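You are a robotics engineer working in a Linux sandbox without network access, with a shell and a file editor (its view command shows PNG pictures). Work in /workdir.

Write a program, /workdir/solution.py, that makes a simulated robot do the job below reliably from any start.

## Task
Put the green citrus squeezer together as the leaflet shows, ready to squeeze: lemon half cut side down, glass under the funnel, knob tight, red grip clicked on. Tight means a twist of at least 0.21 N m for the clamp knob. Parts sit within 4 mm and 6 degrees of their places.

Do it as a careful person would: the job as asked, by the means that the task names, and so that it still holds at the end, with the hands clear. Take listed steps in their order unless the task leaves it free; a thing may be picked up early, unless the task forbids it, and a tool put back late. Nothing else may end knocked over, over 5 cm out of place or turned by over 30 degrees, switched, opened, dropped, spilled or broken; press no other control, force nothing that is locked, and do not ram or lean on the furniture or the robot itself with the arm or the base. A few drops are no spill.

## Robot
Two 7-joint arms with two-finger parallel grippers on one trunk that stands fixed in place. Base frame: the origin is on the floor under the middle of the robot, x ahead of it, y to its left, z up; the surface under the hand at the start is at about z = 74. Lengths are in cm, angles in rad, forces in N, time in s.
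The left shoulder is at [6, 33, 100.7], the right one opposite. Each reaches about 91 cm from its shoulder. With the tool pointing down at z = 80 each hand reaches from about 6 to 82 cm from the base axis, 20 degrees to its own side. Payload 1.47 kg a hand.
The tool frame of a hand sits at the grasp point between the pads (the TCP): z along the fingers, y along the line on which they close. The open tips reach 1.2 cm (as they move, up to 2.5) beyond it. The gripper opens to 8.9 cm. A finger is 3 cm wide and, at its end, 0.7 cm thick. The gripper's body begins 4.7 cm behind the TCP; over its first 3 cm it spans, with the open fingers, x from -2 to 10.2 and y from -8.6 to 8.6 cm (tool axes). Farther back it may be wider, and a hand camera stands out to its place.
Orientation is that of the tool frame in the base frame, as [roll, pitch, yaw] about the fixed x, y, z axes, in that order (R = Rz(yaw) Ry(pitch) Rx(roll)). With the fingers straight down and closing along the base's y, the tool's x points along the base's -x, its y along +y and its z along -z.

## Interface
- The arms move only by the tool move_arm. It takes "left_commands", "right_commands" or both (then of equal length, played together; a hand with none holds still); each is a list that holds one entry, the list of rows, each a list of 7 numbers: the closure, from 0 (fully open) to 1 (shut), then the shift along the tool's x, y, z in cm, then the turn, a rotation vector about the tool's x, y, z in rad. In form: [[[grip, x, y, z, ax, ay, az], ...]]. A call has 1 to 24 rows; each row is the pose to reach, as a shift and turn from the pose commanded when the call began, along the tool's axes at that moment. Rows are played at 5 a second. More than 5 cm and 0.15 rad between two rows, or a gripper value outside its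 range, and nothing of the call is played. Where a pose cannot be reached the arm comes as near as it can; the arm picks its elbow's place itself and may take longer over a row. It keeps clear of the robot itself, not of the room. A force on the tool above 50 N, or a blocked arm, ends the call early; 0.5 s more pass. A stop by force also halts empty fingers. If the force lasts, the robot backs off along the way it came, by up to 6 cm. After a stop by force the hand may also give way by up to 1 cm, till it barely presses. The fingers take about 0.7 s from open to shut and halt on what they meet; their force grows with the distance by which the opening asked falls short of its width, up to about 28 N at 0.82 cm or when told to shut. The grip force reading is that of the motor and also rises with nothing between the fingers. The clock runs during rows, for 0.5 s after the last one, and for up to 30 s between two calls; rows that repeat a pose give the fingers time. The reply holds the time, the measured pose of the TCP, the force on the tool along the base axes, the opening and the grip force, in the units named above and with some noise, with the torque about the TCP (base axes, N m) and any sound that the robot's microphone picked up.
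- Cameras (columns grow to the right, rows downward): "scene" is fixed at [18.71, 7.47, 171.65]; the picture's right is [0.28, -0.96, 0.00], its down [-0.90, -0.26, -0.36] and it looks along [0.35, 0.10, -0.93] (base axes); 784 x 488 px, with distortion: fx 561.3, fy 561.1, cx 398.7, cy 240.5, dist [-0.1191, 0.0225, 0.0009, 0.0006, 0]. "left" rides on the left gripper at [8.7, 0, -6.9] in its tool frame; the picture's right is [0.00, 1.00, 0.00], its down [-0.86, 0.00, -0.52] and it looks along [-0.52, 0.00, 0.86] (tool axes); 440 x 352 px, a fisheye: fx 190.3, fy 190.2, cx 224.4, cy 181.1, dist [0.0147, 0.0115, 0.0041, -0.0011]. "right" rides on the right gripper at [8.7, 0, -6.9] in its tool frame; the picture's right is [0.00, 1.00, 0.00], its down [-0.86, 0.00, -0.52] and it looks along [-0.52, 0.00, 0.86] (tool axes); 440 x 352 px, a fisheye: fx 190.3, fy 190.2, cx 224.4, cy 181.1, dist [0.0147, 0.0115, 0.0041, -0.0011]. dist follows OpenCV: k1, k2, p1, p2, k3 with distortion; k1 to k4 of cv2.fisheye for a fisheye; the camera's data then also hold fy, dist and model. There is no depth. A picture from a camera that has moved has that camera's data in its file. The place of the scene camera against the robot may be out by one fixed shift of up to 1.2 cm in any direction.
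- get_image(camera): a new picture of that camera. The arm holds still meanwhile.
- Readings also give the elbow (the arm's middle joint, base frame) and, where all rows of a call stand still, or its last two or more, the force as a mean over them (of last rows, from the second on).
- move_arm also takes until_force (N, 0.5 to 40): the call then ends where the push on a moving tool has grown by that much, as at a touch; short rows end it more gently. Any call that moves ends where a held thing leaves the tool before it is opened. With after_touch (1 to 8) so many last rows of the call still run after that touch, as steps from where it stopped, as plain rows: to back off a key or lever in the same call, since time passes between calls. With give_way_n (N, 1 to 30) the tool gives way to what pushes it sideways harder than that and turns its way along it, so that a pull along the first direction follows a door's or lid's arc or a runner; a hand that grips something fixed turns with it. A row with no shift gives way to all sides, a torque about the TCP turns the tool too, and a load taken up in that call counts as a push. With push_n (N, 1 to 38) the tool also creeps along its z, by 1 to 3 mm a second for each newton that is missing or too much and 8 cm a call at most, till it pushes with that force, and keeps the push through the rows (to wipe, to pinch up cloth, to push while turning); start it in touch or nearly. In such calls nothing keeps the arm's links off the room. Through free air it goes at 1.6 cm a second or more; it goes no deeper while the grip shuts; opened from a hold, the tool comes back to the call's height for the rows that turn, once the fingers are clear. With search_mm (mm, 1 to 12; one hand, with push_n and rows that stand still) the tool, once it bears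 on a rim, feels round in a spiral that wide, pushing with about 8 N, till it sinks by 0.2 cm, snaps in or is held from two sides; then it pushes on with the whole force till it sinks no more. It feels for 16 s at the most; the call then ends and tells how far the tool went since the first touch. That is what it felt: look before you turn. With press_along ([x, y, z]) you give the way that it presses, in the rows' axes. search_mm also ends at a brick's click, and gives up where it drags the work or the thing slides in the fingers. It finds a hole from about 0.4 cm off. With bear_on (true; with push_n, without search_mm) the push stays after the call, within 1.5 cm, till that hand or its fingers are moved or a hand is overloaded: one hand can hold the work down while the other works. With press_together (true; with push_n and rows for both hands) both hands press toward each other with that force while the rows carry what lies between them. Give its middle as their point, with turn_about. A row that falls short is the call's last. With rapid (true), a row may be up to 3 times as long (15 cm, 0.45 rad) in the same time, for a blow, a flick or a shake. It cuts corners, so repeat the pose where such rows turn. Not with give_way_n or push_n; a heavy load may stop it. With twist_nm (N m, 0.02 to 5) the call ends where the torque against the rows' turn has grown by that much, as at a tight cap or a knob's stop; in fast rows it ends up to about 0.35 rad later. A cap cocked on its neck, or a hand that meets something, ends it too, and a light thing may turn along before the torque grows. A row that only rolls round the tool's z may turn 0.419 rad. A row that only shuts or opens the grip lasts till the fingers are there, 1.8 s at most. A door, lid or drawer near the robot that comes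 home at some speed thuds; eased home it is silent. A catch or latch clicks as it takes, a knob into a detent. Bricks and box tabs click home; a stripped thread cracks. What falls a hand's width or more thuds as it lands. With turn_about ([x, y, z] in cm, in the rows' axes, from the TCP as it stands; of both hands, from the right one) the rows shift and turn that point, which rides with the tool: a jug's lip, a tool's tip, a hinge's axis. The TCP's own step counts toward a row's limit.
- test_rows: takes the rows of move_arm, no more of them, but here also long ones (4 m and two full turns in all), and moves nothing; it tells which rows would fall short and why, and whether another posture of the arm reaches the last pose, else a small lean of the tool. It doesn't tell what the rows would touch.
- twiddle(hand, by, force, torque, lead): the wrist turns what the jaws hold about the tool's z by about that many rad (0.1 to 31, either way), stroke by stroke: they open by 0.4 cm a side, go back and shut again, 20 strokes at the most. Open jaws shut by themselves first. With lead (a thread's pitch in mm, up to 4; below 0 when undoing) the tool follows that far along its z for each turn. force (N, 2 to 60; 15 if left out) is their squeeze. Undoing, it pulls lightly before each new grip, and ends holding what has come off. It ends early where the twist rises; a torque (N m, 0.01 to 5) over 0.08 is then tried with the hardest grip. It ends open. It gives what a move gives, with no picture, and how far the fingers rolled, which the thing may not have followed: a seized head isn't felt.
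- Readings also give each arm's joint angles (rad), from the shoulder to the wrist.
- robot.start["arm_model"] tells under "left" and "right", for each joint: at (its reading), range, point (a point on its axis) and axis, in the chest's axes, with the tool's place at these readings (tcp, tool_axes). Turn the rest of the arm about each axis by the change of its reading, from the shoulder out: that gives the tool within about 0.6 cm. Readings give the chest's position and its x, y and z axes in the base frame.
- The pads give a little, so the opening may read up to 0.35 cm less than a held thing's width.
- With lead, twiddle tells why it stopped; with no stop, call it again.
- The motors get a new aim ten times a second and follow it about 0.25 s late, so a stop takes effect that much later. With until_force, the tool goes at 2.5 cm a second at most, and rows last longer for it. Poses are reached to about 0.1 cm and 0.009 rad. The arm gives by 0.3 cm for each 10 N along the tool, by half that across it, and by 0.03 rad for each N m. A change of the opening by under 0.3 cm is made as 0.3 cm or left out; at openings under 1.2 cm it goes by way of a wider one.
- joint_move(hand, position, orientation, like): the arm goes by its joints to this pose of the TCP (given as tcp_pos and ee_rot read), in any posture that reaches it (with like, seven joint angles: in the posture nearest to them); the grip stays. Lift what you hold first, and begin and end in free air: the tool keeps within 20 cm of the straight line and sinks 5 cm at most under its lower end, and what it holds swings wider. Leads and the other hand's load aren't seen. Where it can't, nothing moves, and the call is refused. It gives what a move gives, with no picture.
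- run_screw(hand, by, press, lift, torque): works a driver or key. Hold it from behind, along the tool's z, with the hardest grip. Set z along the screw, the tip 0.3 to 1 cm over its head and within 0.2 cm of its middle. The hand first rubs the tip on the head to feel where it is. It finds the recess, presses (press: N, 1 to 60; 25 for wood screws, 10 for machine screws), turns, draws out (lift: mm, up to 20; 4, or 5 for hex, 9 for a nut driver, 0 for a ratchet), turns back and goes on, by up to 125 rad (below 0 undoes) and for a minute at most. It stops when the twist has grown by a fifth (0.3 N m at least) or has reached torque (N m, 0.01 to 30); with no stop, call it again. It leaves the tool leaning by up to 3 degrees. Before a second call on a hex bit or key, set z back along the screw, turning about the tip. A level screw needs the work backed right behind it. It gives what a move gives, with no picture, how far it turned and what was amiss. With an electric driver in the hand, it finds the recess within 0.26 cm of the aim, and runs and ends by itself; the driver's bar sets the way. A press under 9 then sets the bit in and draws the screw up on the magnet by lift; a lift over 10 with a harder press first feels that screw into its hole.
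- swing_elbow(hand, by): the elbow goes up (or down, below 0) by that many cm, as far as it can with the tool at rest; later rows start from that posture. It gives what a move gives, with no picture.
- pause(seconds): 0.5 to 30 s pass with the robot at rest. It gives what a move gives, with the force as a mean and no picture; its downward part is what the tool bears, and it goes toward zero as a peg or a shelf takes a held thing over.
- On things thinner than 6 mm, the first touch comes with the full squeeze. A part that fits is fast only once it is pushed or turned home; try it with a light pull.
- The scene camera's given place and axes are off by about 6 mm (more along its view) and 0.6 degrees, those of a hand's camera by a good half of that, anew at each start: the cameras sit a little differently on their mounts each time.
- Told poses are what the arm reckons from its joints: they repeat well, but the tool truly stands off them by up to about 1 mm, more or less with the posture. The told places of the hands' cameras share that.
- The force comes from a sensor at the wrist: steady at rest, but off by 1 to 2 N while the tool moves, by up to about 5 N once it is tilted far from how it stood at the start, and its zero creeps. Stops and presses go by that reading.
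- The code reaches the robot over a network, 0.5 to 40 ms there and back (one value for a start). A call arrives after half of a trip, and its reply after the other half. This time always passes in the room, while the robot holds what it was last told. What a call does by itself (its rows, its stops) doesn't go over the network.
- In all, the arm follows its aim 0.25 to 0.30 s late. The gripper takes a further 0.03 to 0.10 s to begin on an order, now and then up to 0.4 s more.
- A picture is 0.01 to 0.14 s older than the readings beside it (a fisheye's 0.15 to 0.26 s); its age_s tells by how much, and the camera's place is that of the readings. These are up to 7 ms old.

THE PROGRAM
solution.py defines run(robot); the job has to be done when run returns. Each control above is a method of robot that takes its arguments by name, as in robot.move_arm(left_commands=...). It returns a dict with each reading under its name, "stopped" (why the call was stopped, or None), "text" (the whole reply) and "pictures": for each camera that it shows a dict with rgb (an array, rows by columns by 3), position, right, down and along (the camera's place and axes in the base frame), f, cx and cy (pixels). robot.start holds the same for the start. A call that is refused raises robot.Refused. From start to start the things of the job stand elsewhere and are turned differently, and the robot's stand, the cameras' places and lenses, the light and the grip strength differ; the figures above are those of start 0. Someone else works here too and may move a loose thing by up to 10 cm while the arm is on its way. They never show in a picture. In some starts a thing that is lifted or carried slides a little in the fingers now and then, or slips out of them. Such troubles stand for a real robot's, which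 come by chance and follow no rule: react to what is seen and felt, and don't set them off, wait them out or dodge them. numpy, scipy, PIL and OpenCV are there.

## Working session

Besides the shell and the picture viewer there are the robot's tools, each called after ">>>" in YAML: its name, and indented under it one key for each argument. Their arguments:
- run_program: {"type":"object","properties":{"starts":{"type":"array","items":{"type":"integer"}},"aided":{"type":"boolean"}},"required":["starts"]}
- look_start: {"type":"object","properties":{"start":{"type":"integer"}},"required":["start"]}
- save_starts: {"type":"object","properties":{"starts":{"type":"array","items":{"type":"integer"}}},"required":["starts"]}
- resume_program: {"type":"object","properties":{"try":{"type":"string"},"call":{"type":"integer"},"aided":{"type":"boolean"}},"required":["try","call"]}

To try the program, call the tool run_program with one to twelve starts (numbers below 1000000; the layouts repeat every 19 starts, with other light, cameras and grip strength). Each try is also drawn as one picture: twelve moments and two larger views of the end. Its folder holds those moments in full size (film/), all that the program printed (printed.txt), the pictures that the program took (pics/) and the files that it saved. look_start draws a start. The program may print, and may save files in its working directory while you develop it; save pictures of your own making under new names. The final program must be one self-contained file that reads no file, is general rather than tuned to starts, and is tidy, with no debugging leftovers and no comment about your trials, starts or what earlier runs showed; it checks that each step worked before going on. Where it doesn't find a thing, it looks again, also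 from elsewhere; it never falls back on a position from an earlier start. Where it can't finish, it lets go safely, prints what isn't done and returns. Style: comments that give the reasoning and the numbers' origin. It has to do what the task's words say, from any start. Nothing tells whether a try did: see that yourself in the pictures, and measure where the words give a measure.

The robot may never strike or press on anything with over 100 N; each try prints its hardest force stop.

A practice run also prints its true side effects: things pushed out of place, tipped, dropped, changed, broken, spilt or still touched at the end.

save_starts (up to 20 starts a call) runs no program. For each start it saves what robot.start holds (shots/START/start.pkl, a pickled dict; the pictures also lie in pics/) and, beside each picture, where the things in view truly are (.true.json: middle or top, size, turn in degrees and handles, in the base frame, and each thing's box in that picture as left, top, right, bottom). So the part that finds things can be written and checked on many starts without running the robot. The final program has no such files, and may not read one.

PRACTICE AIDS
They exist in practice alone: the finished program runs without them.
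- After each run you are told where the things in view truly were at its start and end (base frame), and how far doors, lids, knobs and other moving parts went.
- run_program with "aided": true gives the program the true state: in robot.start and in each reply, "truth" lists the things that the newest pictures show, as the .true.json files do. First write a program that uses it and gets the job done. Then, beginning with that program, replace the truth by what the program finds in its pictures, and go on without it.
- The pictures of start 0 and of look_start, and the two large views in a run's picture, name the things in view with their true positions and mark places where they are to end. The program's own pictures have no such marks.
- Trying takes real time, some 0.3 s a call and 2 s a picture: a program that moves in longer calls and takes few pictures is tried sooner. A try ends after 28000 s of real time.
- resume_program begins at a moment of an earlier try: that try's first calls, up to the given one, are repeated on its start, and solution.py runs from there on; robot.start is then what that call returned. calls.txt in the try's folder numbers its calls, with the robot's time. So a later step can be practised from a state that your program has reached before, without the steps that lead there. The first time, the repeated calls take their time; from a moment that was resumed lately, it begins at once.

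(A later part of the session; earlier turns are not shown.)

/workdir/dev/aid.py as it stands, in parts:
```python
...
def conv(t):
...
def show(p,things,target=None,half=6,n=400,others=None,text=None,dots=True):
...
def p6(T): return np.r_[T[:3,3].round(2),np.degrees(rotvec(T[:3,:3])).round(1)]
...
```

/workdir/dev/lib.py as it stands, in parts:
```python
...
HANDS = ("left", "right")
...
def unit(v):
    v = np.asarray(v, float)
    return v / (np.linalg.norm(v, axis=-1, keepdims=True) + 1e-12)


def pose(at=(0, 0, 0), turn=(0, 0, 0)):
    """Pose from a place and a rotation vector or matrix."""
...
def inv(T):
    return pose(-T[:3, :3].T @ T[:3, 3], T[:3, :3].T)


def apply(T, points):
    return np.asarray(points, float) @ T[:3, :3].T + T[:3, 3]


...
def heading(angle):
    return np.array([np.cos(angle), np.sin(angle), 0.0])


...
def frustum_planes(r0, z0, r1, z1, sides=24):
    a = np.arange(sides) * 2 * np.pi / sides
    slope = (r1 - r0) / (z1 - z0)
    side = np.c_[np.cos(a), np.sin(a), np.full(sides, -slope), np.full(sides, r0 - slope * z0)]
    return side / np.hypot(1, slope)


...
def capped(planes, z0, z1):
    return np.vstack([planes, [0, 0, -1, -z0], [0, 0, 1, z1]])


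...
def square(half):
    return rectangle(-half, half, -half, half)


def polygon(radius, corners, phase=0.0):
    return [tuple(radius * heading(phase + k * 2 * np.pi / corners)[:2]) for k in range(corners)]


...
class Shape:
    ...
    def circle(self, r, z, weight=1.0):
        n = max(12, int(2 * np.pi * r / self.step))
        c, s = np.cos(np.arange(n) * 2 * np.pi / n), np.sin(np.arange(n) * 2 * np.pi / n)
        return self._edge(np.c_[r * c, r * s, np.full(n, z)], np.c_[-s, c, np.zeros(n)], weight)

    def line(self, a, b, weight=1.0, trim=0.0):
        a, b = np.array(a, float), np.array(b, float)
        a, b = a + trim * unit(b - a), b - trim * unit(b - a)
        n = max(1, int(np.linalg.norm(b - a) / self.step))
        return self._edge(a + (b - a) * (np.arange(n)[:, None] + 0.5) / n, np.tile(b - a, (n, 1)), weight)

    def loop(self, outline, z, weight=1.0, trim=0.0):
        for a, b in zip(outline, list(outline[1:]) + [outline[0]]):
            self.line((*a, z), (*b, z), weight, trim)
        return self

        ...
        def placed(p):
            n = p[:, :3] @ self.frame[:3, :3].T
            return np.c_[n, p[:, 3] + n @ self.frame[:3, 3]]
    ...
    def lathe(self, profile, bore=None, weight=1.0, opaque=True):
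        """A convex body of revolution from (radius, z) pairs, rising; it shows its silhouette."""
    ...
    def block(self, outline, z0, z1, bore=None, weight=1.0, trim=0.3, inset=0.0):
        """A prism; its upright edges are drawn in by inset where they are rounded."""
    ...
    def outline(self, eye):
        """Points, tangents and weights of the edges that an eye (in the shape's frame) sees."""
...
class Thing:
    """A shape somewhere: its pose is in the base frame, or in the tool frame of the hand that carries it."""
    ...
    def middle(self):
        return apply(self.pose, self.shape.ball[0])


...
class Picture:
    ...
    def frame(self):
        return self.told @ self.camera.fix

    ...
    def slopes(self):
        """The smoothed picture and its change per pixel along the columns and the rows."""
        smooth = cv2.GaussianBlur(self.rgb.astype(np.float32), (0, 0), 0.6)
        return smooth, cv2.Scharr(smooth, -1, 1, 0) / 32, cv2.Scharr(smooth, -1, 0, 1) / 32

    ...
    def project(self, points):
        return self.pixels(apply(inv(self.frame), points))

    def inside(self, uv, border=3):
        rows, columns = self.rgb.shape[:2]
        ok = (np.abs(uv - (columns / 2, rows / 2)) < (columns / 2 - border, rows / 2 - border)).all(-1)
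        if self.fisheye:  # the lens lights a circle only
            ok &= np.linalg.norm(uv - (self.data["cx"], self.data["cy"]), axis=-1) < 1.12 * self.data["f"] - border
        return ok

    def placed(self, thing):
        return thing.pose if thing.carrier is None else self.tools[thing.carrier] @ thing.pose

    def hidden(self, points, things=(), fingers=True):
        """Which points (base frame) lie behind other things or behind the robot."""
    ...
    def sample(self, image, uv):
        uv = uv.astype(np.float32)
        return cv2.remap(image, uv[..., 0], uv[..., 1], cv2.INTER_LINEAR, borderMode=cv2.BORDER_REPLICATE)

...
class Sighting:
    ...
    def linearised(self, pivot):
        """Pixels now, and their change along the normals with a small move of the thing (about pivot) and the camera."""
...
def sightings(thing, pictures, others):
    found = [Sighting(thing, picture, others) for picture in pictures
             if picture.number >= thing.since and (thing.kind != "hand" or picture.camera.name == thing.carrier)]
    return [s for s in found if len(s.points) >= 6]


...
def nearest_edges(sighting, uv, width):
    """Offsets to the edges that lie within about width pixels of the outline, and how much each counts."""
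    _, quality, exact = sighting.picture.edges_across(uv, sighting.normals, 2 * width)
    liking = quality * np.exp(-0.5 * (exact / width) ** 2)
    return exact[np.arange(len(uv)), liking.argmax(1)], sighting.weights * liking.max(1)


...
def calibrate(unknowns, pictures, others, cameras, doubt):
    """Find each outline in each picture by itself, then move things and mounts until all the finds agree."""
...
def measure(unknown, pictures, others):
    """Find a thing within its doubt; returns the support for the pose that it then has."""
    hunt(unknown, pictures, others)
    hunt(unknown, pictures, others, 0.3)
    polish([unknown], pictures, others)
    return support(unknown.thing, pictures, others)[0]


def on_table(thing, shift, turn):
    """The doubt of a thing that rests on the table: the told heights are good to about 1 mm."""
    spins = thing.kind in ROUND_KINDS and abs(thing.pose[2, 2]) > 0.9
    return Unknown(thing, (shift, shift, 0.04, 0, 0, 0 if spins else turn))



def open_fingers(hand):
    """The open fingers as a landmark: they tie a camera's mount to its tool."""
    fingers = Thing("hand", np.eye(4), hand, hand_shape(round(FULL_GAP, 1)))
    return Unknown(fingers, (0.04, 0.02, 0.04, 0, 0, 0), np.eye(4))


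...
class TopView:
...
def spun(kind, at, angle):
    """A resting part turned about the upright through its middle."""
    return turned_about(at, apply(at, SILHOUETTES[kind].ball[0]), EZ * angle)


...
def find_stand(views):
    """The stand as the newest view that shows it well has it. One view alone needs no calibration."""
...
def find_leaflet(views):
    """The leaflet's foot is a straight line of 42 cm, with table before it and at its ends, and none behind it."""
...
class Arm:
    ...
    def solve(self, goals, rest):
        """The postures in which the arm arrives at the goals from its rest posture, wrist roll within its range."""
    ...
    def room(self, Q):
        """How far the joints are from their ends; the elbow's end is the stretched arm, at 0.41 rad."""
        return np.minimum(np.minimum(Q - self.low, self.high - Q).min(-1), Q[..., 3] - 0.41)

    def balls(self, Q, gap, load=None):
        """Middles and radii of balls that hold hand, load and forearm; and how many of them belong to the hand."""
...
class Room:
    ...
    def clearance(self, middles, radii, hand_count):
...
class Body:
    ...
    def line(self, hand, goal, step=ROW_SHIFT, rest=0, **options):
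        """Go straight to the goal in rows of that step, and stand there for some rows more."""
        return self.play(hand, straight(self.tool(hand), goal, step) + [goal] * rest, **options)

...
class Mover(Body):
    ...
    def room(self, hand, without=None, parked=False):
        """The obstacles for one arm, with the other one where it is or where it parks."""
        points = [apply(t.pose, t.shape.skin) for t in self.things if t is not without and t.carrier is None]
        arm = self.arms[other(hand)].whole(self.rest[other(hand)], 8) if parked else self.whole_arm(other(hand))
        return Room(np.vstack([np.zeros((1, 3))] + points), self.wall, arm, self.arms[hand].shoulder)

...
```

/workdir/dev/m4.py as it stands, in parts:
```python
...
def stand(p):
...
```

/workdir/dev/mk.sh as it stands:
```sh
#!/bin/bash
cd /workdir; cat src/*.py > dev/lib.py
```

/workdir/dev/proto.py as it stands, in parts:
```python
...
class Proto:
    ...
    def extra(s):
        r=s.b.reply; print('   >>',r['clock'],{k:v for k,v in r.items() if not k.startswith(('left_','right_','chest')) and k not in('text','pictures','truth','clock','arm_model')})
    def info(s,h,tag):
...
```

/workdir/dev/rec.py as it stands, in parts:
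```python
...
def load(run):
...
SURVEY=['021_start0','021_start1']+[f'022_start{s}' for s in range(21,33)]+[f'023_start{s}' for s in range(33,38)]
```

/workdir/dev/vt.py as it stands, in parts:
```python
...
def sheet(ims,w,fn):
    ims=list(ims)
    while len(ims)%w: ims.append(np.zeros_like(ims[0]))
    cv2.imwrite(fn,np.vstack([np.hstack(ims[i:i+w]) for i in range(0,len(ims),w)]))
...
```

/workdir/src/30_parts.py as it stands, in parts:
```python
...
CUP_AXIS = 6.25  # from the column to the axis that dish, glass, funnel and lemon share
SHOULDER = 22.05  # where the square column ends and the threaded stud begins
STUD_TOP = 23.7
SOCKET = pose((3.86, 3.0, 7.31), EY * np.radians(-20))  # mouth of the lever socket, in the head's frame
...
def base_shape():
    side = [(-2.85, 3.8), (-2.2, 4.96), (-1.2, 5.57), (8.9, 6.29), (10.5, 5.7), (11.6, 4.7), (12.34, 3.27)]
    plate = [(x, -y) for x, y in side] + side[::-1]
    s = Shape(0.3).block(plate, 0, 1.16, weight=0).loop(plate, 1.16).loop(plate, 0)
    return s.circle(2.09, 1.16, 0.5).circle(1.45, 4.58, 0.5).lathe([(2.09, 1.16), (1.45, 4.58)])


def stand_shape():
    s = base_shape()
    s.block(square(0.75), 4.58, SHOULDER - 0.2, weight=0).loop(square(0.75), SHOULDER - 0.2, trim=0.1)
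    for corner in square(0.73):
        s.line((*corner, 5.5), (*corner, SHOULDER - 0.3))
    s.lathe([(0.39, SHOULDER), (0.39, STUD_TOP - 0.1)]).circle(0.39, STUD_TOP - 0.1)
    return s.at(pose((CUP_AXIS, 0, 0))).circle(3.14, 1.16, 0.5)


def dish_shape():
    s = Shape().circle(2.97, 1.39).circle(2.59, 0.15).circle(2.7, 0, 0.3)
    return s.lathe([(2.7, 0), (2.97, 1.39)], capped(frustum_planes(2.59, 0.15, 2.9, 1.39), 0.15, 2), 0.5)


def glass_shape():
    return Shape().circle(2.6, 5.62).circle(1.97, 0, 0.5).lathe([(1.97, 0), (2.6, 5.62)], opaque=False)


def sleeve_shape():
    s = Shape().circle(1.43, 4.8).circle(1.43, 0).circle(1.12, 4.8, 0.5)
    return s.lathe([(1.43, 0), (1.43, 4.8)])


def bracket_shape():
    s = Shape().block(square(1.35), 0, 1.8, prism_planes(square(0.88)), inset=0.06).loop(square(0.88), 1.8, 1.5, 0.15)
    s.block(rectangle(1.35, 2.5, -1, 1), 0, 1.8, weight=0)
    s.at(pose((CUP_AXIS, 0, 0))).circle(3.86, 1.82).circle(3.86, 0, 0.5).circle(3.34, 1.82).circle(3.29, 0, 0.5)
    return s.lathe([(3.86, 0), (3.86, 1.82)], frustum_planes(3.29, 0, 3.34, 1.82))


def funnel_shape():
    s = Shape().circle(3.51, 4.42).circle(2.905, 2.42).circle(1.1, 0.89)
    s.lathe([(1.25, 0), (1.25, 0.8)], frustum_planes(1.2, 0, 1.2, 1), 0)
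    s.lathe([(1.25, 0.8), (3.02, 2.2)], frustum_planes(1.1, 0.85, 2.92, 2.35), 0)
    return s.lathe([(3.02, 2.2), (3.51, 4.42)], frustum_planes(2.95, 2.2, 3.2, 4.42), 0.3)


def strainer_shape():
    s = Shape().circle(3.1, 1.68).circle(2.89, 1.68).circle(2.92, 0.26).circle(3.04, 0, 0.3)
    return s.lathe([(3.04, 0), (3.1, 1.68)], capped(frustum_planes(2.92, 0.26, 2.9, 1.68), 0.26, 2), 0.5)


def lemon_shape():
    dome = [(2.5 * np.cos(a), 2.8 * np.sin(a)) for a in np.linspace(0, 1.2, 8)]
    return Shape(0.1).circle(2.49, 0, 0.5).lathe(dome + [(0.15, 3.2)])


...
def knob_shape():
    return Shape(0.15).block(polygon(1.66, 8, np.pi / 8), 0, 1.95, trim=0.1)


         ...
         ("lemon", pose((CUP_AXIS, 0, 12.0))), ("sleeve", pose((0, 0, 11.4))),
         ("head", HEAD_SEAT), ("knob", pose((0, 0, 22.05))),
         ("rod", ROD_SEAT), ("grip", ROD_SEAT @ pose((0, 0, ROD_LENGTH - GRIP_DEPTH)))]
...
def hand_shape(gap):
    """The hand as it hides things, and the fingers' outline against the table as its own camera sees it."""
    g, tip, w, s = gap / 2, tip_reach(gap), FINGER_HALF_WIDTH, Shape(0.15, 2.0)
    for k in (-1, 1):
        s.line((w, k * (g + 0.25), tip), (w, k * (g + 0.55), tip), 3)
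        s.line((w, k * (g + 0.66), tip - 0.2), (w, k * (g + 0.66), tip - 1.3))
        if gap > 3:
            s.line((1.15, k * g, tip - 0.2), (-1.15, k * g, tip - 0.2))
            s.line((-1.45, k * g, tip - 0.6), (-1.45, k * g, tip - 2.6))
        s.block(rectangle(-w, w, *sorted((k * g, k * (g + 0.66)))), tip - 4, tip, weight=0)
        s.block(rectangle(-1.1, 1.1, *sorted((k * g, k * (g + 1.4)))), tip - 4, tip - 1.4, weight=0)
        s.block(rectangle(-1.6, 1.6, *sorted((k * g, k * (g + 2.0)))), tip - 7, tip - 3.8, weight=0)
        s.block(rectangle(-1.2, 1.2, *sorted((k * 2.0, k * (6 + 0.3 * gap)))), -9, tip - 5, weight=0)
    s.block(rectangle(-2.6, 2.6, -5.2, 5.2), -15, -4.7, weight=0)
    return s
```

```bash
cd /workdir/dev; cat > w5.py <<'E'
# per-feature residuals
from rec import *
from collections import defaultdict
tc={**pickle.load(open('tc_a.pkl','rb')),**pickle.load(open('tc_b.pkl','rb'))}
KS=sys.argv[1].split(',')
N=defaultdict(lambda:np.zeros((2,2))); G=defaultdict(lambda:np.zeros(2)); C=defaultdict(lambda:np.zeros(2))
def groups(kind,pts,tang):
    keys=[]; out=[]
    for p,t in zip(pts,tang):
        if kind=='hand':
            s=np.sign(p[1]); 
            if abs(t[1])>.9: keys.append('tip'); out.append((1,0,0))
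            elif abs(t[0])>.9: keys.append('inner tip'); out.append((0,s,0))
            elif p[0]>0: keys.append('outer'); out.append((0,s,0))
            else: keys.append('back'); out.append((-1,0,0))
            continue
        c=np.zeros(3)
        if kind=='stand' and abs(np.hypot(p[0]-6.25,p[1])-3.14)<.01: c=EX*6.25
        if kind=='bracket' and p[0]>2.3: c=EX*6.25
        r=(p-c)*(1,1,0)
        if abs(t[2])<1e-3:
            n=np.cross(t,EZ); n*=np.sign(n@r) or 1; circ=abs(abs(n@unit(r))-1)<1e-6
            d=n@r
            if kind=='stand' and not circ and p[2]<2: keys.append(f'plate z{p[2]:.2f} '+('side' if abs(n[1])>.95 else 'front' if n[0]>.95 else 'back' if n[0]<-.95 else 'corner'))
            else: keys.append(f'h z{p[2]:.2f} r{d:.2f}')
            out.append(n)
        else: keys.append(f'v z{int(p[2]/ (4 if kind=="stand" else 2))} r{np.linalg.norm(r):.0f}'); out.append(unit(r))
    return keys,np.array(out,float)
for run in SURVEY:
    b,P=load(run); fx,th=tc[run]
    for h,f in zip(HANDS,fx): b.cameras[h].fix=f
    things=[Thing(*t) for t in th]; Q=P[2 if run=='022_start25' else 1:]
    for t in things+[open_fingers(h).thing for h in HANDS]:
        if t.kind not in KS: continue
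        for s in sightings(t,Q if t.kind!='hand' else Q[4:12],things):
            if t.kind!='hand' and np.linalg.norm(s.picture.frame[:3,3]-t.middle)>30: continue
            at=s.picture.placed(t); pts,tg,_=t.shape.outline(apply(inv(at),s.picture.frame[:3,3]))
            idx=cKDTree(pts).query(s.points)[1]
            keys,o=groups(t.kind,s.points,tg[idx])
            uv,rate,_=s.linearised(t.pose); off,w=nearest_edges(s,uv,1.3 if t.kind!='hand' else 2.5)
            J=np.c_[(rate[:,:3]*o).sum(1),rate[:,2]]
            for k in set(keys):
                m=np.array([x==k for x in keys]); kk=(t.kind,k)
                N[kk]+=J[m].T@(J[m]*w[m,None]); G[kk]+=J[m].T@(w[m]*off[m]); C[kk]+=(w[m].sum(),s.weights[m].sum())
for k in sorted(N):
    if C[k][1]>60:
        A=N[k]+np.eye(2)*N[k].trace()*.01
        print(*k,'| dr %.2f dz %.2f'%tuple(np.linalg.solve(A,G[k])),'support %.2f n %d'%(C[k][0]/C[k][1],C[k][1]))
E
export OMP_NUM_THREADS=1 OPENBLAS_NUM_THREADS=1; (python w5.py stand,hand,dish,glass,knob > a.txt & python w5.py sleeve,funnel,strainer,lemon,bracket > b.txt; wait); cat a.txt b.txt; python -c "
from rec import *
b,P=load(SURVEY[0])
for t in b.truth: print(t['name'],t['size'],t['foot_top_z'],t['centre'])"
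```

```text
dish h z0.00 r2.70 | dr -0.06 dz -0.17 support 0.64 n 401
dish h z0.15 r2.59 | dr 0.07 dz 0.13 support 0.65 n 3916
dish h z1.39 r2.97 | dr -0.01 dz -0.09 support 0.78 n 5460
dish v z0 r3 | dr -0.00 dz 0.00 support 0.78 n 339
glass h z0.00 r1.97 | dr 0.07 dz 0.02 support 0.39 n 1725
glass h z5.62 r2.60 | dr -0.00 dz 0.02 support 0.57 n 4653
glass v z0 r2 | dr -0.00 dz 0.00 support 0.60 n 1158
glass v z1 r2 | dr 0.01 dz -0.00 support 0.61 n 1173
glass v z2 r2 | dr 0.04 dz -0.00 support 0.56 n 383
glass v z2 r3 | dr 0.01 dz -0.00 support 0.57 n 511
hand back | dr 0.01 dz 0.00 support 0.93 n 3806
hand inner tip | dr 0.01 dz 0.01 support 0.92 n 3918
hand outer | dr 0.03 dz 0.00 support 0.82 n 2045
hand tip | dr -0.11 dz -0.10 support 0.44 n 912
knob h z0.00 r1.53 | dr -0.06 dz 0.08 support 0.78 n 562
knob h z1.95 r1.53 | dr -0.06 dz -0.05 support 0.68 n 2453
knob v z0 r2 | dr -0.05 dz -0.00 support 0.54 n 528
stand h z0.00 r12.34 | dr 0.05 dz 0.17 support 0.89 n 124
stand h z1.16 r12.34 | dr 0.04 dz -0.05 support 0.83 n 236
stand h z1.16 r2.09 | dr -0.02 dz 0.06 support 0.80 n 3264
stand h z1.16 r2.85 | dr 0.06 dz -0.03 support 0.81 n 167
stand h z1.16 r3.14 | dr -0.00 dz 0.06 support 0.68 n 7700
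stand h z21.85 r0.75 | dr 0.02 dz -0.02 support 0.49 n 2210
stand h z23.60 r0.39 | dr -0.03 dz -0.04 support 0.39 n 1701
stand h z4.58 r1.45 | dr 0.01 dz -0.06 support 0.58 n 2748
stand plate z0.00 back | dr 0.07 dz 0.12 support 0.82 n 1439
stand plate z0.00 corner | dr 0.06 dz 0.14 support 0.80 n 4207
stand plate z0.00 front | dr 0.03 dz 0.15 support 0.89 n 2510
stand plate z0.00 side | dr 0.05 dz 0.12 support 0.83 n 6707
stand plate z1.16 back | dr 0.05 dz -0.03 support 0.82 n 4523
stand plate z1.16 corner | dr 0.04 dz -0.02 support 0.76 n 9429
stand plate z1.16 front | dr 0.03 dz -0.06 support 0.82 n 4678
stand plate z1.16 side | dr 0.02 dz -0.01 support 0.83 n 15320
stand v z0 r2 | dr -0.05 dz -0.01 support 0.55 n 4473
stand v z1 r1 | dr -0.03 dz 0.01 support 0.69 n 4809
stand v z1 r2 | dr -0.03 dz -0.01 support 0.67 n 492
stand v z2 r1 | dr -0.02 dz 0.00 support 0.75 n 7684
stand v z3 r1 | dr -0.02 dz 0.00 support 0.77 n 6569
stand v z4 r1 | dr -0.01 dz 0.00 support 0.77 n 5912
stand v z5 r0 | dr -0.01 dz -0.00 support 0.61 n 1617
stand v z5 r1 | dr -0.01 dz -0.00 support 0.71 n 2740
bracket h z0.00 r1.35 | dr 0.00 dz 0.05 support 0.79 n 303
bracket h z0.00 r3.29 | dr 0.01 dz -0.01 support 0.75 n 1197
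bracket h z0.00 r3.86 | dr 0.00 dz 0.04 support 0.81 n 901
bracket h z1.80 r0.88 | dr -0.01 dz -0.03 support 0.84 n 1754
bracket h z1.80 r1.35 | dr 0.01 dz 0.02 support 0.68 n 1758
bracket h z1.82 r3.34 | dr -0.02 dz -0.08 support 0.78 n 4342
bracket h z1.82 r3.86 | dr 0.00 dz 0.02 support 0.80 n 5012
bracket v z0 r4 | dr -0.01 dz 0.00 support 0.71 n 673
funnel h z0.89 r1.10 | dr 0.01 dz -0.02 support 0.69 n 1903
funnel h z2.42 r2.90 | dr -0.01 dz 0.07 support 0.69 n 3856
funnel h z4.42 r3.51 | dr -0.02 dz -0.06 support 0.61 n 7282
funnel v z1 r3 | dr 0.01 dz -0.00 support 0.51 n 324
funnel v z2 r3 | dr 0.00 dz -0.00 support 0.54 n 82
lemon h z0.00 r2.49 | dr -0.06 dz 0.00 support 0.84 n 1136
lemon v z0 r2 | dr -0.04 dz 0.27 support 0.81 n 818
sleeve h z0.00 r1.43 | dr -0.03 dz 0.05 support 0.91 n 3243
sleeve h z4.80 r1.12 | dr 0.01 dz 0.14 support 0.57 n 2588
sleeve h z4.80 r1.43 | dr -0.00 dz -0.06 support 0.72 n 6652
sleeve v z0 r1 | dr -0.04 dz -0.00 support 0.92 n 3022
sleeve v z1 r1 | dr -0.03 dz -0.00 support 0.94 n 2804
sleeve v z2 r1 | dr -0.01 dz -0.00 support 0.95 n 1423
strainer h z0.00 r3.04 | dr 0.04 dz 0.05 support 0.80 n 628
strainer h z0.26 r2.92 | dr -0.02 dz 0.01 support 0.81 n 2850
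strainer h z1.68 r2.89 | dr 0.03 dz 0.02 support 0.77 n 5059
strainer h z1.68 r3.10 | dr -0.06 dz -0.13 support 0.70 n 5416
strainer v z0 r3 | dr -0.02 dz 0.00 support 0.60 n 425
squeezer stand [12.7, 15.4, 23.7] [74.0, 97.7] [57.6, 10.0, 85.8]
drip dish [6.0, 6.0, 1.4] [74.0, 75.4] [40.8, 22.4, 74.7]
juice glass [5.2, 5.1, 5.6] [74.0, 79.6] [38.8, 44.5, 76.8]
spacer sleeve [2.9, 2.9, 4.8] [74.0, 78.8] [66.4, 32.8, 76.4]
spacer sleeve [2.9, 2.9, 4.8] [74.0, 78.8] [49.8, 21.1, 76.4]
funnel bracket [7.8, 11.5, 1.8] [74.0, 75.8] [52.4, 47.2, 74.9]
juice funnel [7.0, 7.0, 4.4] [74.0, 78.4] [57.9, 34.1, 76.2]
round strainer [6.2, 6.2, 1.7] [74.0, 75.7] [36.4, -17.1, 74.8]
small lemon half [5.0, 5.0, 3.3] [74.0, 77.3] [45.3, -11.2, 75.7]
squeezer head [7.0, 10.5, 8.2] [74.0, 82.2] [53.2, -2.5, 78.1]
lever rod [1.5, 1.7, 11.8] [73.8, 75.7] [60.6, -15.5, 74.7]
clamp knob [3.2, 3.2, 2.0] [74.0, 76.0] [40.6, 2.9, 75.0]
lever grip [2.4, 2.4, 5.8] [74.0, 76.4] [66.3, -5.0, 75.2]
crank knob [2.4, 2.4, 3.2] [74.0, 77.2] [41.2, 60.5, 75.6]
crown nut [2.3, 2.3, 1.6] [74.0, 75.6] [50.2, 60.5, 74.8]
mill paddle [8.8, 8.7, 9.4] [74.0, 83.4] [40.2, 71.0, 78.7]
cup deck [23.0, 16.6, 3.5] [74.0, 77.5] [55.7, -60.8, 75.7]
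citrus squeezer leaflet [42.0, 19.3, 26.5] [74.0, 100.5] [85.2, 17.1, 87.3]
thumb nut [2.5, 2.5, 1.2] [74.0, 75.2] [50.2, 67.0, 74.6]
mill bridge [19.4, 2.7, 1.0] [74.0, 75.0] [64.2, 65.5, 74.5]
```

```bash
cd /workdir; python - <<'E'
p='src/30_parts.py'; s=open(p).read()
def rep(a,b):
    global s
    assert s.count(a)==1,a
    s=s.replace(a,b)
rep('SHOULDER = 22.05','SHOULDER = 22.2'); rep('STUD_TOP = 23.7','STUD_TOP = 23.8')
rep('side = [(-2.85, 3.8), (-2.2, 4.96), (-1.2, 5.57), (8.9, 6.29), (10.5, 5.7), (11.6, 4.7), (12.34, 3.27)]','side = [(-2.9, 3.82), (-2.23, 4.99), (-1.21, 5.6), (8.91, 6.32), (10.52, 5.74), (11.64, 4.73), (12.37, 3.28)]')
rep('s = Shape(0.3).block(plate, 0, 1.16, weight=0).loop(plate, 1.16).loop(plate, 0)','s = Shape(0.3).block(plate, 0.3, 1.33, weight=0).loop(plate, 1.33).loop(plate, 0.3)')
rep('return s.circle(2.09, 1.16, 0.5).circle(1.45, 4.58, 0.5).lathe([(2.09, 1.16), (1.45, 4.58)])','return s.circle(2.07, 1.41, 0.5).circle(1.46, 4.72, 0.5).lathe([(2.05, 1.35), (1.42, 4.75)])')
rep('s.block(square(0.75), 4.58, SHOULDER - 0.2, weight=0).loop(square(0.75), SHOULDER - 0.2, trim=0.1)','s.block(square(0.74), 4.7, SHOULDER - 0.2, weight=0).loop(square(0.76), SHOULDER - 0.18, trim=0.1)')
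rep('for corner in square(0.73):','for corner in square(0.72):')
rep('s.lathe([(0.39, SHOULDER), (0.39, STUD_TOP - 0.1)]).circle(0.39, STUD_TOP - 0.1)','s.lathe([(0.38, SHOULDER), (0.38, STUD_TOP - 0.06)]).circle(0.37, STUD_TOP - 0.06)')
rep('.circle(3.14, 1.16, 0.5)','.circle(3.14, 1.41, 0.5)')
rep('Shape().circle(2.97, 1.39).circle(2.59, 0.15).circle(2.7, 0, 0.3)','Shape().circle(2.96, 1.3).circle(2.66, 0.28).circle(2.7, 0, 0.3)')
rep('s.lathe([(2.7, 0), (2.97, 1.39)], capped(frustum_planes(2.59, 0.15, 2.9, 1.39), 0.15, 2), 0.5)','s.lathe([(2.7, 0), (2.96, 1.3)], capped(frustum_planes(2.64, 0.25, 2.9, 1.3), 0.25, 2), 0.5)')
rep('Shape().circle(2.6, 5.62).circle(1.97, 0, 0.5)','Shape().circle(2.6, 5.62).circle(2.03, 0, 0.5)')
rep('Shape().circle(1.43, 4.8).circle(1.43, 0).circle(1.12, 4.8, 0.5)','Shape().circle(1.43, 4.74).circle(1.4, 0.05).circle(1.13, 4.85, 0.3)')
rep('s.lathe([(1.43, 0), (1.43, 4.8)])','s.lathe([(1.4, 0), (1.42, 4.76)])')
rep('.circle(3.34, 1.82).circle(3.29, 0, 0.5)','.circle(3.32, 1.75).circle(3.29, 0, 0.5)')
rep('Shape().circle(3.51, 4.42).circle(2.905, 2.42)','Shape().circle(3.49, 4.36).circle(2.9, 2.49)')
rep('s.lathe([(3.02, 2.2), (3.51, 4.42)], frustum_planes(2.95, 2.2, 3.2, 4.42), 0.3)','s.lathe([(3.02, 2.2), (3.5, 4.38)], frustum_planes(2.95, 2.2, 3.2, 4.38), 0.3)')
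rep('Shape().circle(3.1, 1.68).circle(2.89, 1.68).circle(2.92, 0.26).circle(3.04, 0, 0.3)','Shape().circle(3.06, 1.58).circle(2.9, 1.68).circle(2.9, 0.27).circle(3.07, 0.04, 0.3)')
rep('s.lathe([(3.04, 0), (3.1, 1.68)], capped(frustum_planes(2.92, 0.26, 2.9, 1.68)','s.lathe([(3.04, 0), (3.08, 1.6)], capped(frustum_planes(2.92, 0.26, 2.9, 1.68)')
rep('dome = [(2.5 * np.cos(a), 2.8 * np.sin(a))','dome = [(2.46 * np.cos(a), 2.9 * np.sin(a))')
rep('.circle(2.49, 0, 0.5).lathe(dome + [(0.15, 3.2)])','.circle(2.44, 0, 0.5).lathe(dome + [(0.15, 3.25)])')
rep('block(polygon(1.66, 8, np.pi / 8), 0, 1.95, trim=0.1)','block(polygon(1.6, 8, np.pi / 8), 0.06, 1.9, trim=0.1)')
rep('("knob", pose((0, 0, 22.05)))','("knob", pose((0, 0, SHOULDER)))')
rep('s.line((w, k * (g + 0.25), tip), (w, k * (g + 0.55), tip), 3)','s.line((w - 0.11, k * (g + 0.25), tip - 0.1), (w - 0.11, k * (g + 0.55), tip - 0.1), 3)')
rep('s.line((w, k * (g + 0.66), tip - 0.2), (w, k * (g + 0.66), tip - 1.3))','s.line((w, k * (g + 0.69), tip - 0.3), (w, k * (g + 0.69), tip - 1.3))')
open(p,'w').write(s)
E
cd dev; ./mk.sh; cat > w6.py <<'E'
from rec import *
tc={**pickle.load(open('tc_a.pkl','rb')),**pickle.load(open('tc_b.pkl','rb'))}; out={}; E=[]
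for run in SURVEY[eval(sys.argv[1])]:
    b,P=load(run); t0=time.time()
    V=[TopView(p) for p in P[1:5]]
    st=find_stand(V); lf=find_leaflet(V); tr=conv([t for t in P[4].truth+b.truth if 'stand' in t['name']][0])
    S=[p for p in P if p.tag=='stand']; cams=[b.cameras[h] for h in HANDS]
    U=[on_table(st,1,.05)]+[open_fingers(h) for h in HANDS]
    calibrate(U,S,[st],cams,.6)
    e=[p6(inv(f)@c.fix) for c,f in zip(cams,tc[run][0])]; E+=e
    print(run[9:],p6(inv(tr.pose)@st.pose)[[0,1,2,5]],*e,U[1].x[:3].round(2))
    out[run]=([c.fix for c in cams],st.pose,lf and lf.pose)
print(np.mean(E,0),np.std(E,0))
pickle.dump(out,open(f'cal2{sys.argv[2]}.pkl','wb'))
E
export OMP_NUM_THREADS=1 OPENBLAS_NUM_THREADS=1; (python w6.py 'slice(0,9)' a > a.txt & python w6.py 'slice(9,19)' b > b.txt; wait); cat a.txt b.txt
```

```text
0 [ 0.01  0.08  0.06 -0.9 ] [-0.04  0.08 -0.01  0.1   0.    0.  ] [-0.12  0.02 -0.01 -0.1   0.2   0.1 ] [-0.03 -0.04 -0.03]
1 [-0.1   0.04  0.04 -0.7 ] [ 0.04  0.    0.02 -0.1  -0.1   0.  ] [-0.1  -0.03 -0.03 -0.3   0.2  -0.1 ] [ 0.03 -0.02 -0.02]
21 [ 0.    0.06  0.06 -0.5 ] [-0.03 -0.04 -0.   -0.2   0.1   0.  ] [-0.09 -0.08  0.01 -0.3   0.2  -0.1 ] [ 0.04 -0.02 -0.04]
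22 [-0.04  0.03 -0.01 -0.4 ] [-0.05 -0.09 -0.06 -0.3   0.2  -0.1 ] [-0.01 -0.03 -0.02 -0.2   0.1   0.  ] [0.03 0.03 0.03]
23 [-0.06 -0.06  0.08 -0.5 ] [ 0.06 -0.05 -0.08 -0.2  -0.1   0.1 ] [-0.07  0.01 -0.04 -0.2   0.2   0.  ] [ 0.03  0.02 -0.01]
24 [-0.03  0.02 -0.   -0.9 ] [ 0.01 -0.12 -0.08 -0.3   0.   -0.  ] [ 0.02  0.    0.02  0.   -0.   -0.  ] [ 0.04  0.04 -0.02]
25 [ 0.01  0.06  0.08 -0.3 ] [-0.05 -0.05 -0.   -0.1   0.1   0.1 ] [-0.08 -0.03  0.01 -0.2   0.2  -0.  ] [0.02 0.01 0.05]
26 [-0.06 -0.    0.01 -0.1 ] [-0.02  0.05 -0.02  0.    0.1  -0.1 ] [-0.08 -0.02 -0.01 -0.1   0.2  -0.  ] [-0.02 -0.   -0.01]
27 [ 0.02  0.03  0.09 -0.4 ] [ 0.04 -0.05 -0.01 -0.1  -0.1   0.2 ] [-0.01 -0.   -0.02 -0.1   0.1   0.  ] [0.03 0.04 0.01]
[-0.032 -0.024 -0.018 -0.15   0.089  0.006] [0.051 0.047 0.029 0.112 0.11  0.078]
28 [-0.01  0.03  0.1  -0.6 ] [ 0.   -0.03 -0.01 -0.3   0.    0.  ] [-0.05  0.08 -0.01 -0.2   0.1   0.  ] [ 0.02 -0.03 -0.  ]
29 [-0.06  0.04  0.08 -0.2 ] [-0.03 -0.06 -0.03 -0.2   0.    0.1 ] [-0.05  0.   -0.01 -0.1   0.1   0.  ] [ 0.03 -0.02 -0.02]
30 [ 0.    0.1   0.06 -0.9 ] [-0.02 -0.02 -0.   -0.1   0.    0.1 ] [-0.02 -0.01 -0.01 -0.2   0.    0.2 ] [ 0.    0.01 -0.02]
31 [-0.08 -0.03  0.07 -0.3 ] [ 0.05 -0.03 -0.1  -0.2  -0.1   0.2 ] [-0.06 -0.04 -0.07 -0.2   0.1  -0.  ] [ 0.03  0.01 -0.02]
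32 [-0.01  0.03 -0.    0.4 ] [-0.08 -0.02 -0.07 -0.1   0.2  -0.1 ] [-0.06 -0.03 -0.08 -0.2   0.2  -0.1 ] [ 0.04 -0.01 -0.05]
33 [ 0.06  0.09 -0.   -0.3 ] [-0.1  -0.18  0.03 -0.3   0.3   0.1 ] [-0.04  0.01 -0.04 -0.1   0.1  -0.  ] [0.02 0.06 0.08]
34 [ 0.08 -0.    0.06  0.1 ] [-0.08 -0.02 -0.07 -0.1   0.2  -0.  ] [-0.01 -0.05 -0.04 -0.2   0.    0.  ] [0.02 0.   0.  ]
35 [ 0.05 -0.05  0.06 -0.2 ] [-0.03  0.05 -0.08 -0.    0.1   0.1 ] [ 0.04 -0.1  -0.09 -0.3  -0.1   0.1 ] [-0.03  0.04 -0.01]
36 [-0.07 -0.04  0.07  0.1 ] [ 0.04 -0.03 -0.05 -0.2  -0.1   0.2 ] [-0.05 -0.02 -0.04 -0.2   0.1  -0.  ] [0.02 0.03 0.03]
37 [-0.03 -0.06  0.02 -0.3 ] [ 0.02 -0.04 -0.09 -0.2  -0.1   0.1 ] [-0.03 -0.05 -0.05 -0.1   0.1  -0.1 ] [0.04 0.03 0.02]
[-0.028 -0.03  -0.046 -0.175  0.06   0.045] [0.041 0.051 0.035 0.077 0.111 0.092]
```

```bash
cd /workdir/dev; cat > w7.py <<'E'
from rec import *
tc={**pickle.load(open('tc_a.pkl','rb')),**pickle.load(open('tc_b.pkl','rb'))}; ims=[]
ring=np.array([heading(a) for a in np.arange(8)*np.pi/4])
for run in SURVEY:
    b,P=load(run); fx,th=tc[run]
    for h,f in zip(HANDS,fx): b.cameras[h].fix=f
    things=[Thing(*t) for t in th]; Q=P[2 if run=='022_start25' else 1:]
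    g=next(t for t in things if t.kind=='grip'); t=conv([t for t in b.truth if t['name']=='lever grip'][0])
    measure(on_table(g,.2,.05),Q,things)
    d=g.pose[:3,2]@heading(np.radians([t for t in b.truth if t['name']=='lever grip'][0]['yaw']))
    if d<0: g.pose=spun('grip',g.pose,np.pi)
    o=[]; best={}
    for e,(z,s) in enumerate(((0,-1),(GRIP_LENGTH,1))):
        c=apply(g.pose,(0,0,z)); r=[]
        for p in Q:
            ray=p.frame[:3,3]-c; f=s*g.pose[:3,2]@unit(ray); px=f*190/np.linalg.norm(ray)
            pts=apply(g.pose,np.stack([ring*.25,ring*.88])+(0,0,z)); uv=p.project(pts)
            if px>1.5 and p.inside(uv).all() and not p.hidden(pts.reshape(-1,3),[t for t in things if t is not g]).any():
                v=p.sample(p.slopes[0],uv)[...,0].mean(1); r.append((px,v[0]/v[1]))
                if px>best.get(e,(0,))[0]: best[e]=(px,p,c)
        o.append(' '.join(f'{a:.1f}:{b:.2f}' for a,b in sorted(r)[::-1][:4]))
    print(run[9:],round(d,2),' | '.join(o))
    for e in best:
        if len(ims)<24: ims.append(show(best[e][1],[g],best[e][2],2.5,160,text=f'{run[9:]} {e}',dots=False))
sheet(ims,8,'/workdir/v/a.png')
E
export OMP_NUM_THREADS=1 OPENBLAS_NUM_THREADS=1; python w7.py
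```

```text
0 -0.45  | 4.3:0.98 4.2:1.00 3.9:0.91 3.3:0.96
1 -0.47 3.3:0.59 3.2:0.63 2.3:0.67 | 
21 -0.45 2.9:0.69 2.7:0.63 2.4:0.58 2.4:0.71 | 2.1:0.78 2.1:0.77
22 -0.43 4.2:0.48 2.6:0.67 2.3:0.68 2.0:0.60 | 2.1:0.76
23 0.45 3.7:0.55 3.7:0.65 2.1:0.70 2.1:0.74 | 
24 -0.45 4.1:0.68 4.0:0.74 3.9:0.65 3.7:0.63 | 
25 -0.45 2.6:0.62 2.6:0.72 | 3.6:0.90 2.6:0.84 1.8:0.76 1.7:0.94
26 0.46 3.6:0.58 2.8:0.58 1.5:0.83 | 3.8:0.89
27 -0.45 4.2:0.58 3.7:0.43 3.6:0.45 2.8:0.57 | 
28 -0.45 4.3:0.48 3.8:0.49 3.5:0.53 3.5:0.45 | 
29 0.46 3.8:0.34 3.7:0.43 2.3:0.68 2.0:0.58 | 4.3:0.89 1.7:0.83
30 -0.46 4.2:0.61 3.7:0.37 3.6:0.46 2.9:0.44 | 1.9:0.80
31 0.46  | 5.0:0.87 4.3:0.91 3.9:0.78 3.7:0.87
32 -0.45 1.9:0.63 1.7:0.70 1.6:0.77 | 3.5:0.83 2.5:0.78 2.2:0.81 1.9:0.87
33 0.44  | 4.4:0.92 1.6:0.95
34 0.46  | 4.4:0.90 3.7:0.90 3.6:0.84 3.6:0.90
35 -0.45 3.6:0.63 3.6:0.48 2.5:0.65 2.5:0.61 | 2.1:0.75
36 0.44 1.8:0.73 1.6:0.72 | 3.8:0.83 3.8:0.84 3.3:0.94 2.8:0.79
37 0.46 2.0:0.70 | 3.9:0.89 3.3:0.89 2.4:0.81 2.1:0.83
```

View /workdir/v/a.png

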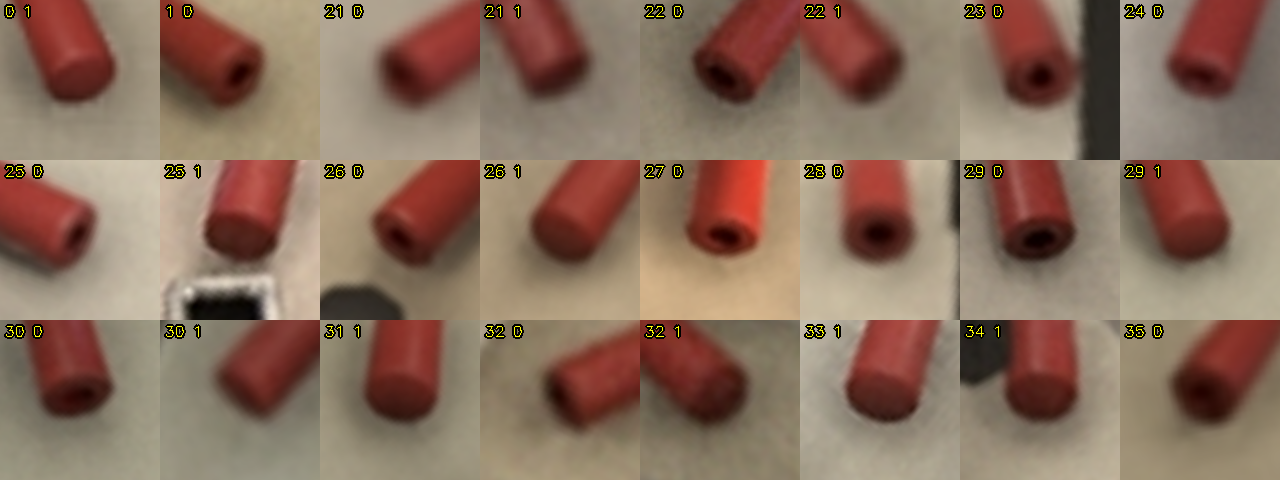

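>>> run_program:
  starts: [0,2]
  aided: true

```text
start 0: the program ran to its end; ended at 430 s after 185 calls; force stops 0; side effects: none; picture: runs/024_start0/film.png
truly, at the start (base frame, cm): squeezer stand middle [57.6, 10.0, 85.8], turned -87.0 degrees; drip dish middle [40.8, 22.4, 74.7], turned 119.0 degrees; juice glass middle [38.8, 44.5, 76.8], turned 64.0 degrees; spacer sleeve middle [66.4, 32.8, 76.4], turned 38.0 degrees; spacer sleeve middle [49.8, 21.1, 76.4], turned -106.0 degrees; funnel bracket middle [52.4, 47.2, 74.9], turned 87.0 degrees; juice funnel middle [57.9, 34.1, 76.2], turned -44.0 degrees; round strainer middle [36.4, -17.1, 74.8], turned 117.0 degrees; small lemon half middle [45.3, -11.2, 75.7], turned 104.0 degrees; squeezer head middle [53.2, -2.5, 78.1], turned -95.0 degrees; lever rod middle [60.6, -15.5, 74.7], turned 69.0 degrees; clamp knob middle [40.6, 2.9, 75.0], turned 63.0 degrees; lever grip middle [66.3, -5.0, 75.2], turned 137.0 degrees
truly, at the end (base frame, cm): squeezer stand middle [65.9, 11.6, 85.8], turned -85.0 degrees; drip dish middle [43.9, 31.8, 74.7], turned -106.0 degrees; juice glass middle [38.8, 44.5, 76.8], turned 64.0 degrees; spacer sleeve middle [66.4, 32.8, 76.4], turned 38.0 degrees; spacer sleeve middle [49.8, 21.1, 76.4], turned -106.0 degrees; funnel bracket middle [52.4, 47.2, 74.9], turned 87.0 degrees; juice funnel middle [57.9, 34.1, 76.2], turned -44.0 degrees; round strainer middle [36.4, -17.1, 74.8], turned 117.0 degrees; small lemon half middle [45.3, -11.2, 75.7], turned 104.0 degrees; squeezer head middle [53.2, -2.5, 78.1], turned -95.0 degrees; lever rod middle [60.6, -15.5, 74.7], turned 69.0 degrees; clamp knob middle [40.6, 2.9, 75.0], turned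 63.0 degrees; lever grip middle [66.3, -5.0, 75.2], turned 137.0 degrees; crank knob middle [41.2, 60.5, 75.6], turned -90.0 degrees; crown nut middle [50.2, 60.5, 74.8], turned -90.0 degrees; thumb nut middle [50.2, 67.0, 74.6], turned -90.0 degrees
73 0dish no hand gets at the dish None []
89 0dish no hand gets at the dish None []
105 0dish no hand gets at the dish None []
121 0dish no hand gets at the dish None []
137 0dish no hand gets at the dish None []
153 0dish no hand gets at the dish None []
169 0dish no hand gets at the dish None []
185 0dish no hand gets at the dish None []
STUCK 0dish 185 the dish isn't fitted: no hand gets at the dish

start 2: the program ran to its end; ended at 552 s after 209 calls; force stops 0; side effects: none; picture: runs/024_start2/film.png
truly, at the start (base frame, cm): squeezer stand middle [48.0, 16.0, 85.8], turned 173.0 degrees; drip dish middle [42.3, 33.6, 74.7], turned 82.0 degrees; juice glass middle [57.2, 32.5, 76.8], turned 146.0 degrees; spacer sleeve middle [56.8, -3.9, 76.4], turned 37.0 degrees; spacer sleeve middle [59.2, 15.4, 76.4], turned -3.0 degrees; funnel bracket middle [55.8, 46.1, 74.9], turned -172.0 degrees; juice funnel middle [67.2, 35.0, 76.2], turned -119.0 degrees; round strainer middle [37.2, -1.5, 74.8], turned -174.0 degrees; small lemon half middle [51.1, -14.3, 75.7], turned 2.0 degrees; squeezer head middle [68.2, 16.9, 78.1], turned -22.0 degrees; lever rod middle [66.5, -8.9, 74.7], turned 123.0 degrees; clamp knob middle [34.3, -11.1, 75.0], turned -89.0 degrees; lever grip middle [61.5, 4.2, 75.2], turned -146.0 degrees
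truly, at the end (base frame, cm): squeezer stand middle [48.0, 16.0, 85.8], turned 173.0 degrees; drip dish middle [44.0, 34.0, 74.7], turned -39.0 degrees; juice glass middle [57.2, 32.5, 76.8], turned 146.0 degrees; spacer sleeve middle [56.8, -3.9, 76.4], turned 37.0 degrees; spacer sleeve middle [59.2, 15.4, 76.4], turned -3.0 degrees; funnel bracket middle [55.8, 46.1, 74.9], turned -172.0 degrees; juice funnel middle [67.2, 35.0, 76.2], turned -119.0 degrees; round strainer middle [37.2, -1.5, 74.8], turned -174.0 degrees; small lemon half middle [51.1, -14.3, 75.7], turned 2.0 degrees; squeezer head middle [68.2, 16.9, 78.1], turned -22.0 degrees; lever rod middle [66.5, -8.9, 74.7], turned 123.0 degrees; clamp knob middle [34.3, -11.1, 75.0], turned -89.0 degrees; lever grip middle [61.5, 4.2, 75.2], turned -146.0 degrees; crown nut middle [50.2, 60.5, 74.8], turned -90.0 degrees; thumb nut middle [50.2, 67.0, 74.6], turned -90.0 degrees; mill paddle middle [40.2, 71.0, 78.7], turned -90.0 degrees
83 0dish no hand gets at the dish None []
101 0dish no hand gets at the dish None []
119 0dish no hand gets at the dish None []
137 0dish no hand gets at the dish None []
155 0dish no hand gets at the dish None []
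173 0dish no hand gets at the dish None []
191 0dish no hand gets at the dish None []
209 0dish no hand gets at the dish None []
STUCK 0dish 209 the dish isn't fitted: no hand gets at the dish
```

```bash
cd /workdir; head -20 runs/024_start0/notes.txt; cd dev; cat > x1.py <<'E'
from drv import *
def st(run,k):
    j=pickle.load(open(f'/workdir/runs/{run}/state_{k}.pkl','rb'))
    for t in j.things: t.shape=t.shape or SHAPES[t.kind]
    return j
if __name__=='__main__':
  b,P=pics('024_start0')
  last=None
  for n,p in P.items():
    t=[t['centre'] for t in p.truth if 'stand' in t['name']]
    if t and t[0]!=last: print(n,p.tag,p.call,p.read['clock'],t,p.tools[p.camera.name][:3,3]); last=t[0]
  j=st('024_start0',0); step=j.step(*STEPS[0]); print(j.seatable(step))
E
python x1.py
```

```text
   1 p0        1      >> move_arm {"left joints allow a turn about the tool's z of": [1.571, -6.109]}
   2 p0        2      >> move_arm {"right joints allow a turn about the tool's z of": [5.585, -0.524]}
   3 p0        7      >> move_arm {"left joints allow a turn about the tool's z of": [4.189, -4.712]}
   4 p0       11      >> move_arm {"left joints allow a turn about the tool's z of": [5.934, -1.396]}
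   5 p0       16      >> move_arm {"right joints allow a turn about the tool's z of": [4.538, -4.538]}
   6 p0       20      >> move_arm {"right joints allow a turn about the tool's z of": [1.571, -5.934]}
   8 p0       24      >> move_arm {"left joints allow a turn about the tool's z of": [5.585, -0.698]}
  10 p1       27      >> move_arm {"left joints allow a turn about the tool's z of": [5.236, -1.047]}
  12 p2       31      >> move_arm {"left joints allow a turn about the tool's z of": [5.934, -1.396]}
  13 p2       33      >> move_arm {"right joints allow a turn about the tool's z of": [0.698, -5.585]}
  15 p3       36      >> move_arm {"right joints allow a turn about the tool's z of": [1.047, -5.236]}
  17 p4       39      >> move_arm {"right joints allow a turn about the tool's z of": [1.047, -5.411]}
  19 p5       41      >> move_arm {"right joints allow a turn about the tool's z of": [1.047, -5.411]}
  21 p6       44      >> move_arm {"right joints allow a turn about the tool's z of": [0.698, -6.109]}
  23 p7       50      >> move_arm {"right joints allow a turn about the tool's z of": [3.142, -3.491]}
  24 p7       55      >> move_arm {"right joints allow a turn about the tool's z of": [5.411, -0.873]}
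  25 p7       56      >> move_arm {"right joints allow a turn about the tool's z of": [5.585, -0.873]}
  27 p8       59      >> move_arm {"right joints allow a turn about the tool's z of": [4.887, -1.396]}
  29 p9       64      >> move_arm {"right joints allow a turn about the tool's z of": [2.793, -3.316]}
  30 p9       69      >> move_arm {"right joints allow a turn about the tool's z of": [2.793, -5.934]}
1 survey 9 23.9 [[57.6, 10.0, 85.8]] [ 46.956  36.436 105.083]
6 survey 20 41.0 [[65.9, 11.6, 85.8]] [60.047  5.841 98.779]
{'left': array([inf, inf, inf, inf, inf, inf, inf, inf]), 'right': array([inf, inf, inf, inf, inf, inf, inf, inf])}
```

```bash
cd /workdir/dev; sed -i "s/k not in('text','pictures','truth','clock','arm_model') and v}/k not in('text','pictures','truth','clock','arm_model') and v and 'joints allow' not in k}/; s/if not k.startswith(('left_','right_','chest')) and/if not k.startswith(('left_','right_','chest')) and/" drv.py; cat > x2.py <<'E'
from x1 import *
j=st('024_start0',0); step=j.step(*STEPS[0]); print(p6(j.stand.pose),j.wall,[(t.kind,t.middle.round(1)) for t in j.things[:3]],len(j.others.shape.skin))
h='left'; arm=j.arms[h]; g=GRASPS['dish'][2]; room=j.room(h,step.part,parked=True)
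S=np.array([step.stops(t,g.at) for t in ROUND])
for k in range(4):
    Q,e=arm.solve(S[:,k],j.rest[h]); print(e.round(2),room.clearance(*arm.balls(Q,6.9)).round(2),sep='\n')
E
python x2.py
```

```text
[  70.68   12.02   74.05   -0.      0.   -175.9 ] 90.97310933651691 [('stand', array([66. , 11.7, 86.1])), ('leaflet', array([81. , 17. , 87.5])), ('sleeve', array([66.5, 32.9, 76.4]))] 6131
[0. 0. 0. 0. 0. 0. 0. 0. 0. 0. 0. 0. 0. 0. 0. 0. 0. 0. 0. 0. 0. 0. 0. 0.]
[-1.17 -1.33 -1.87 -2.36 -2.58 -2.57 -2.55 -2.58 -2.57 -2.57 -2.5  -1.86 -1.17 -1.33 -1.87 -2.36 -2.58 -2.57 -2.55 -2.58 -2.57 -2.57 -2.5  -1.86]
[0. 0. 0. 0. 0. 0. 0. 0. 0. 0. 0. 0. 0. 0. 0. 0. 0. 0. 0. 0. 0. 0. 0. 0.]
[-0.91 -0.25 -0.49 -0.83 -0.91 -0.96 -0.99 -0.96 -0.91 -0.72 -0.95 -1.   -0.74 -1.   -0.95 -0.83 -0.91 -0.96 -0.99 -0.96 -0.91 -0.72 -0.93 -0.91]
[0. 0. 0. 0. 0. 0. 0. 0. 0. 0. 0. 0. 0. 0. 0. 0. 0. 0. 0. 0. 0. 0. 0. 0.]
[-0.96 -1.21 -1.34 -1.63 -1.7  -1.7  -1.69 -1.7  -1.7  -1.7  -1.68 -1.37 -0.96 -1.21 -1.34 -1.63 -1.7  -1.7  -1.69 -1.7  -1.7  -1.7  -1.68 -1.37]
[0. 0. 0. 0. 0. 0. 0. 0. 0. 0. 0. 0. 0. 0. 0. 0. 0. 0. 0. 0. 0. 0. 0. 0.]
[-0.85 -0.68 -0.7  -1.06 -1.05 -0.94 -1.01 -0.88 -0.8  -0.8  -0.95 -1.   -0.74 -1.   -0.95 -1.06 -1.05 -0.94 -1.01 -0.88 -0.8  -0.8  -0.79 -0.69]
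```

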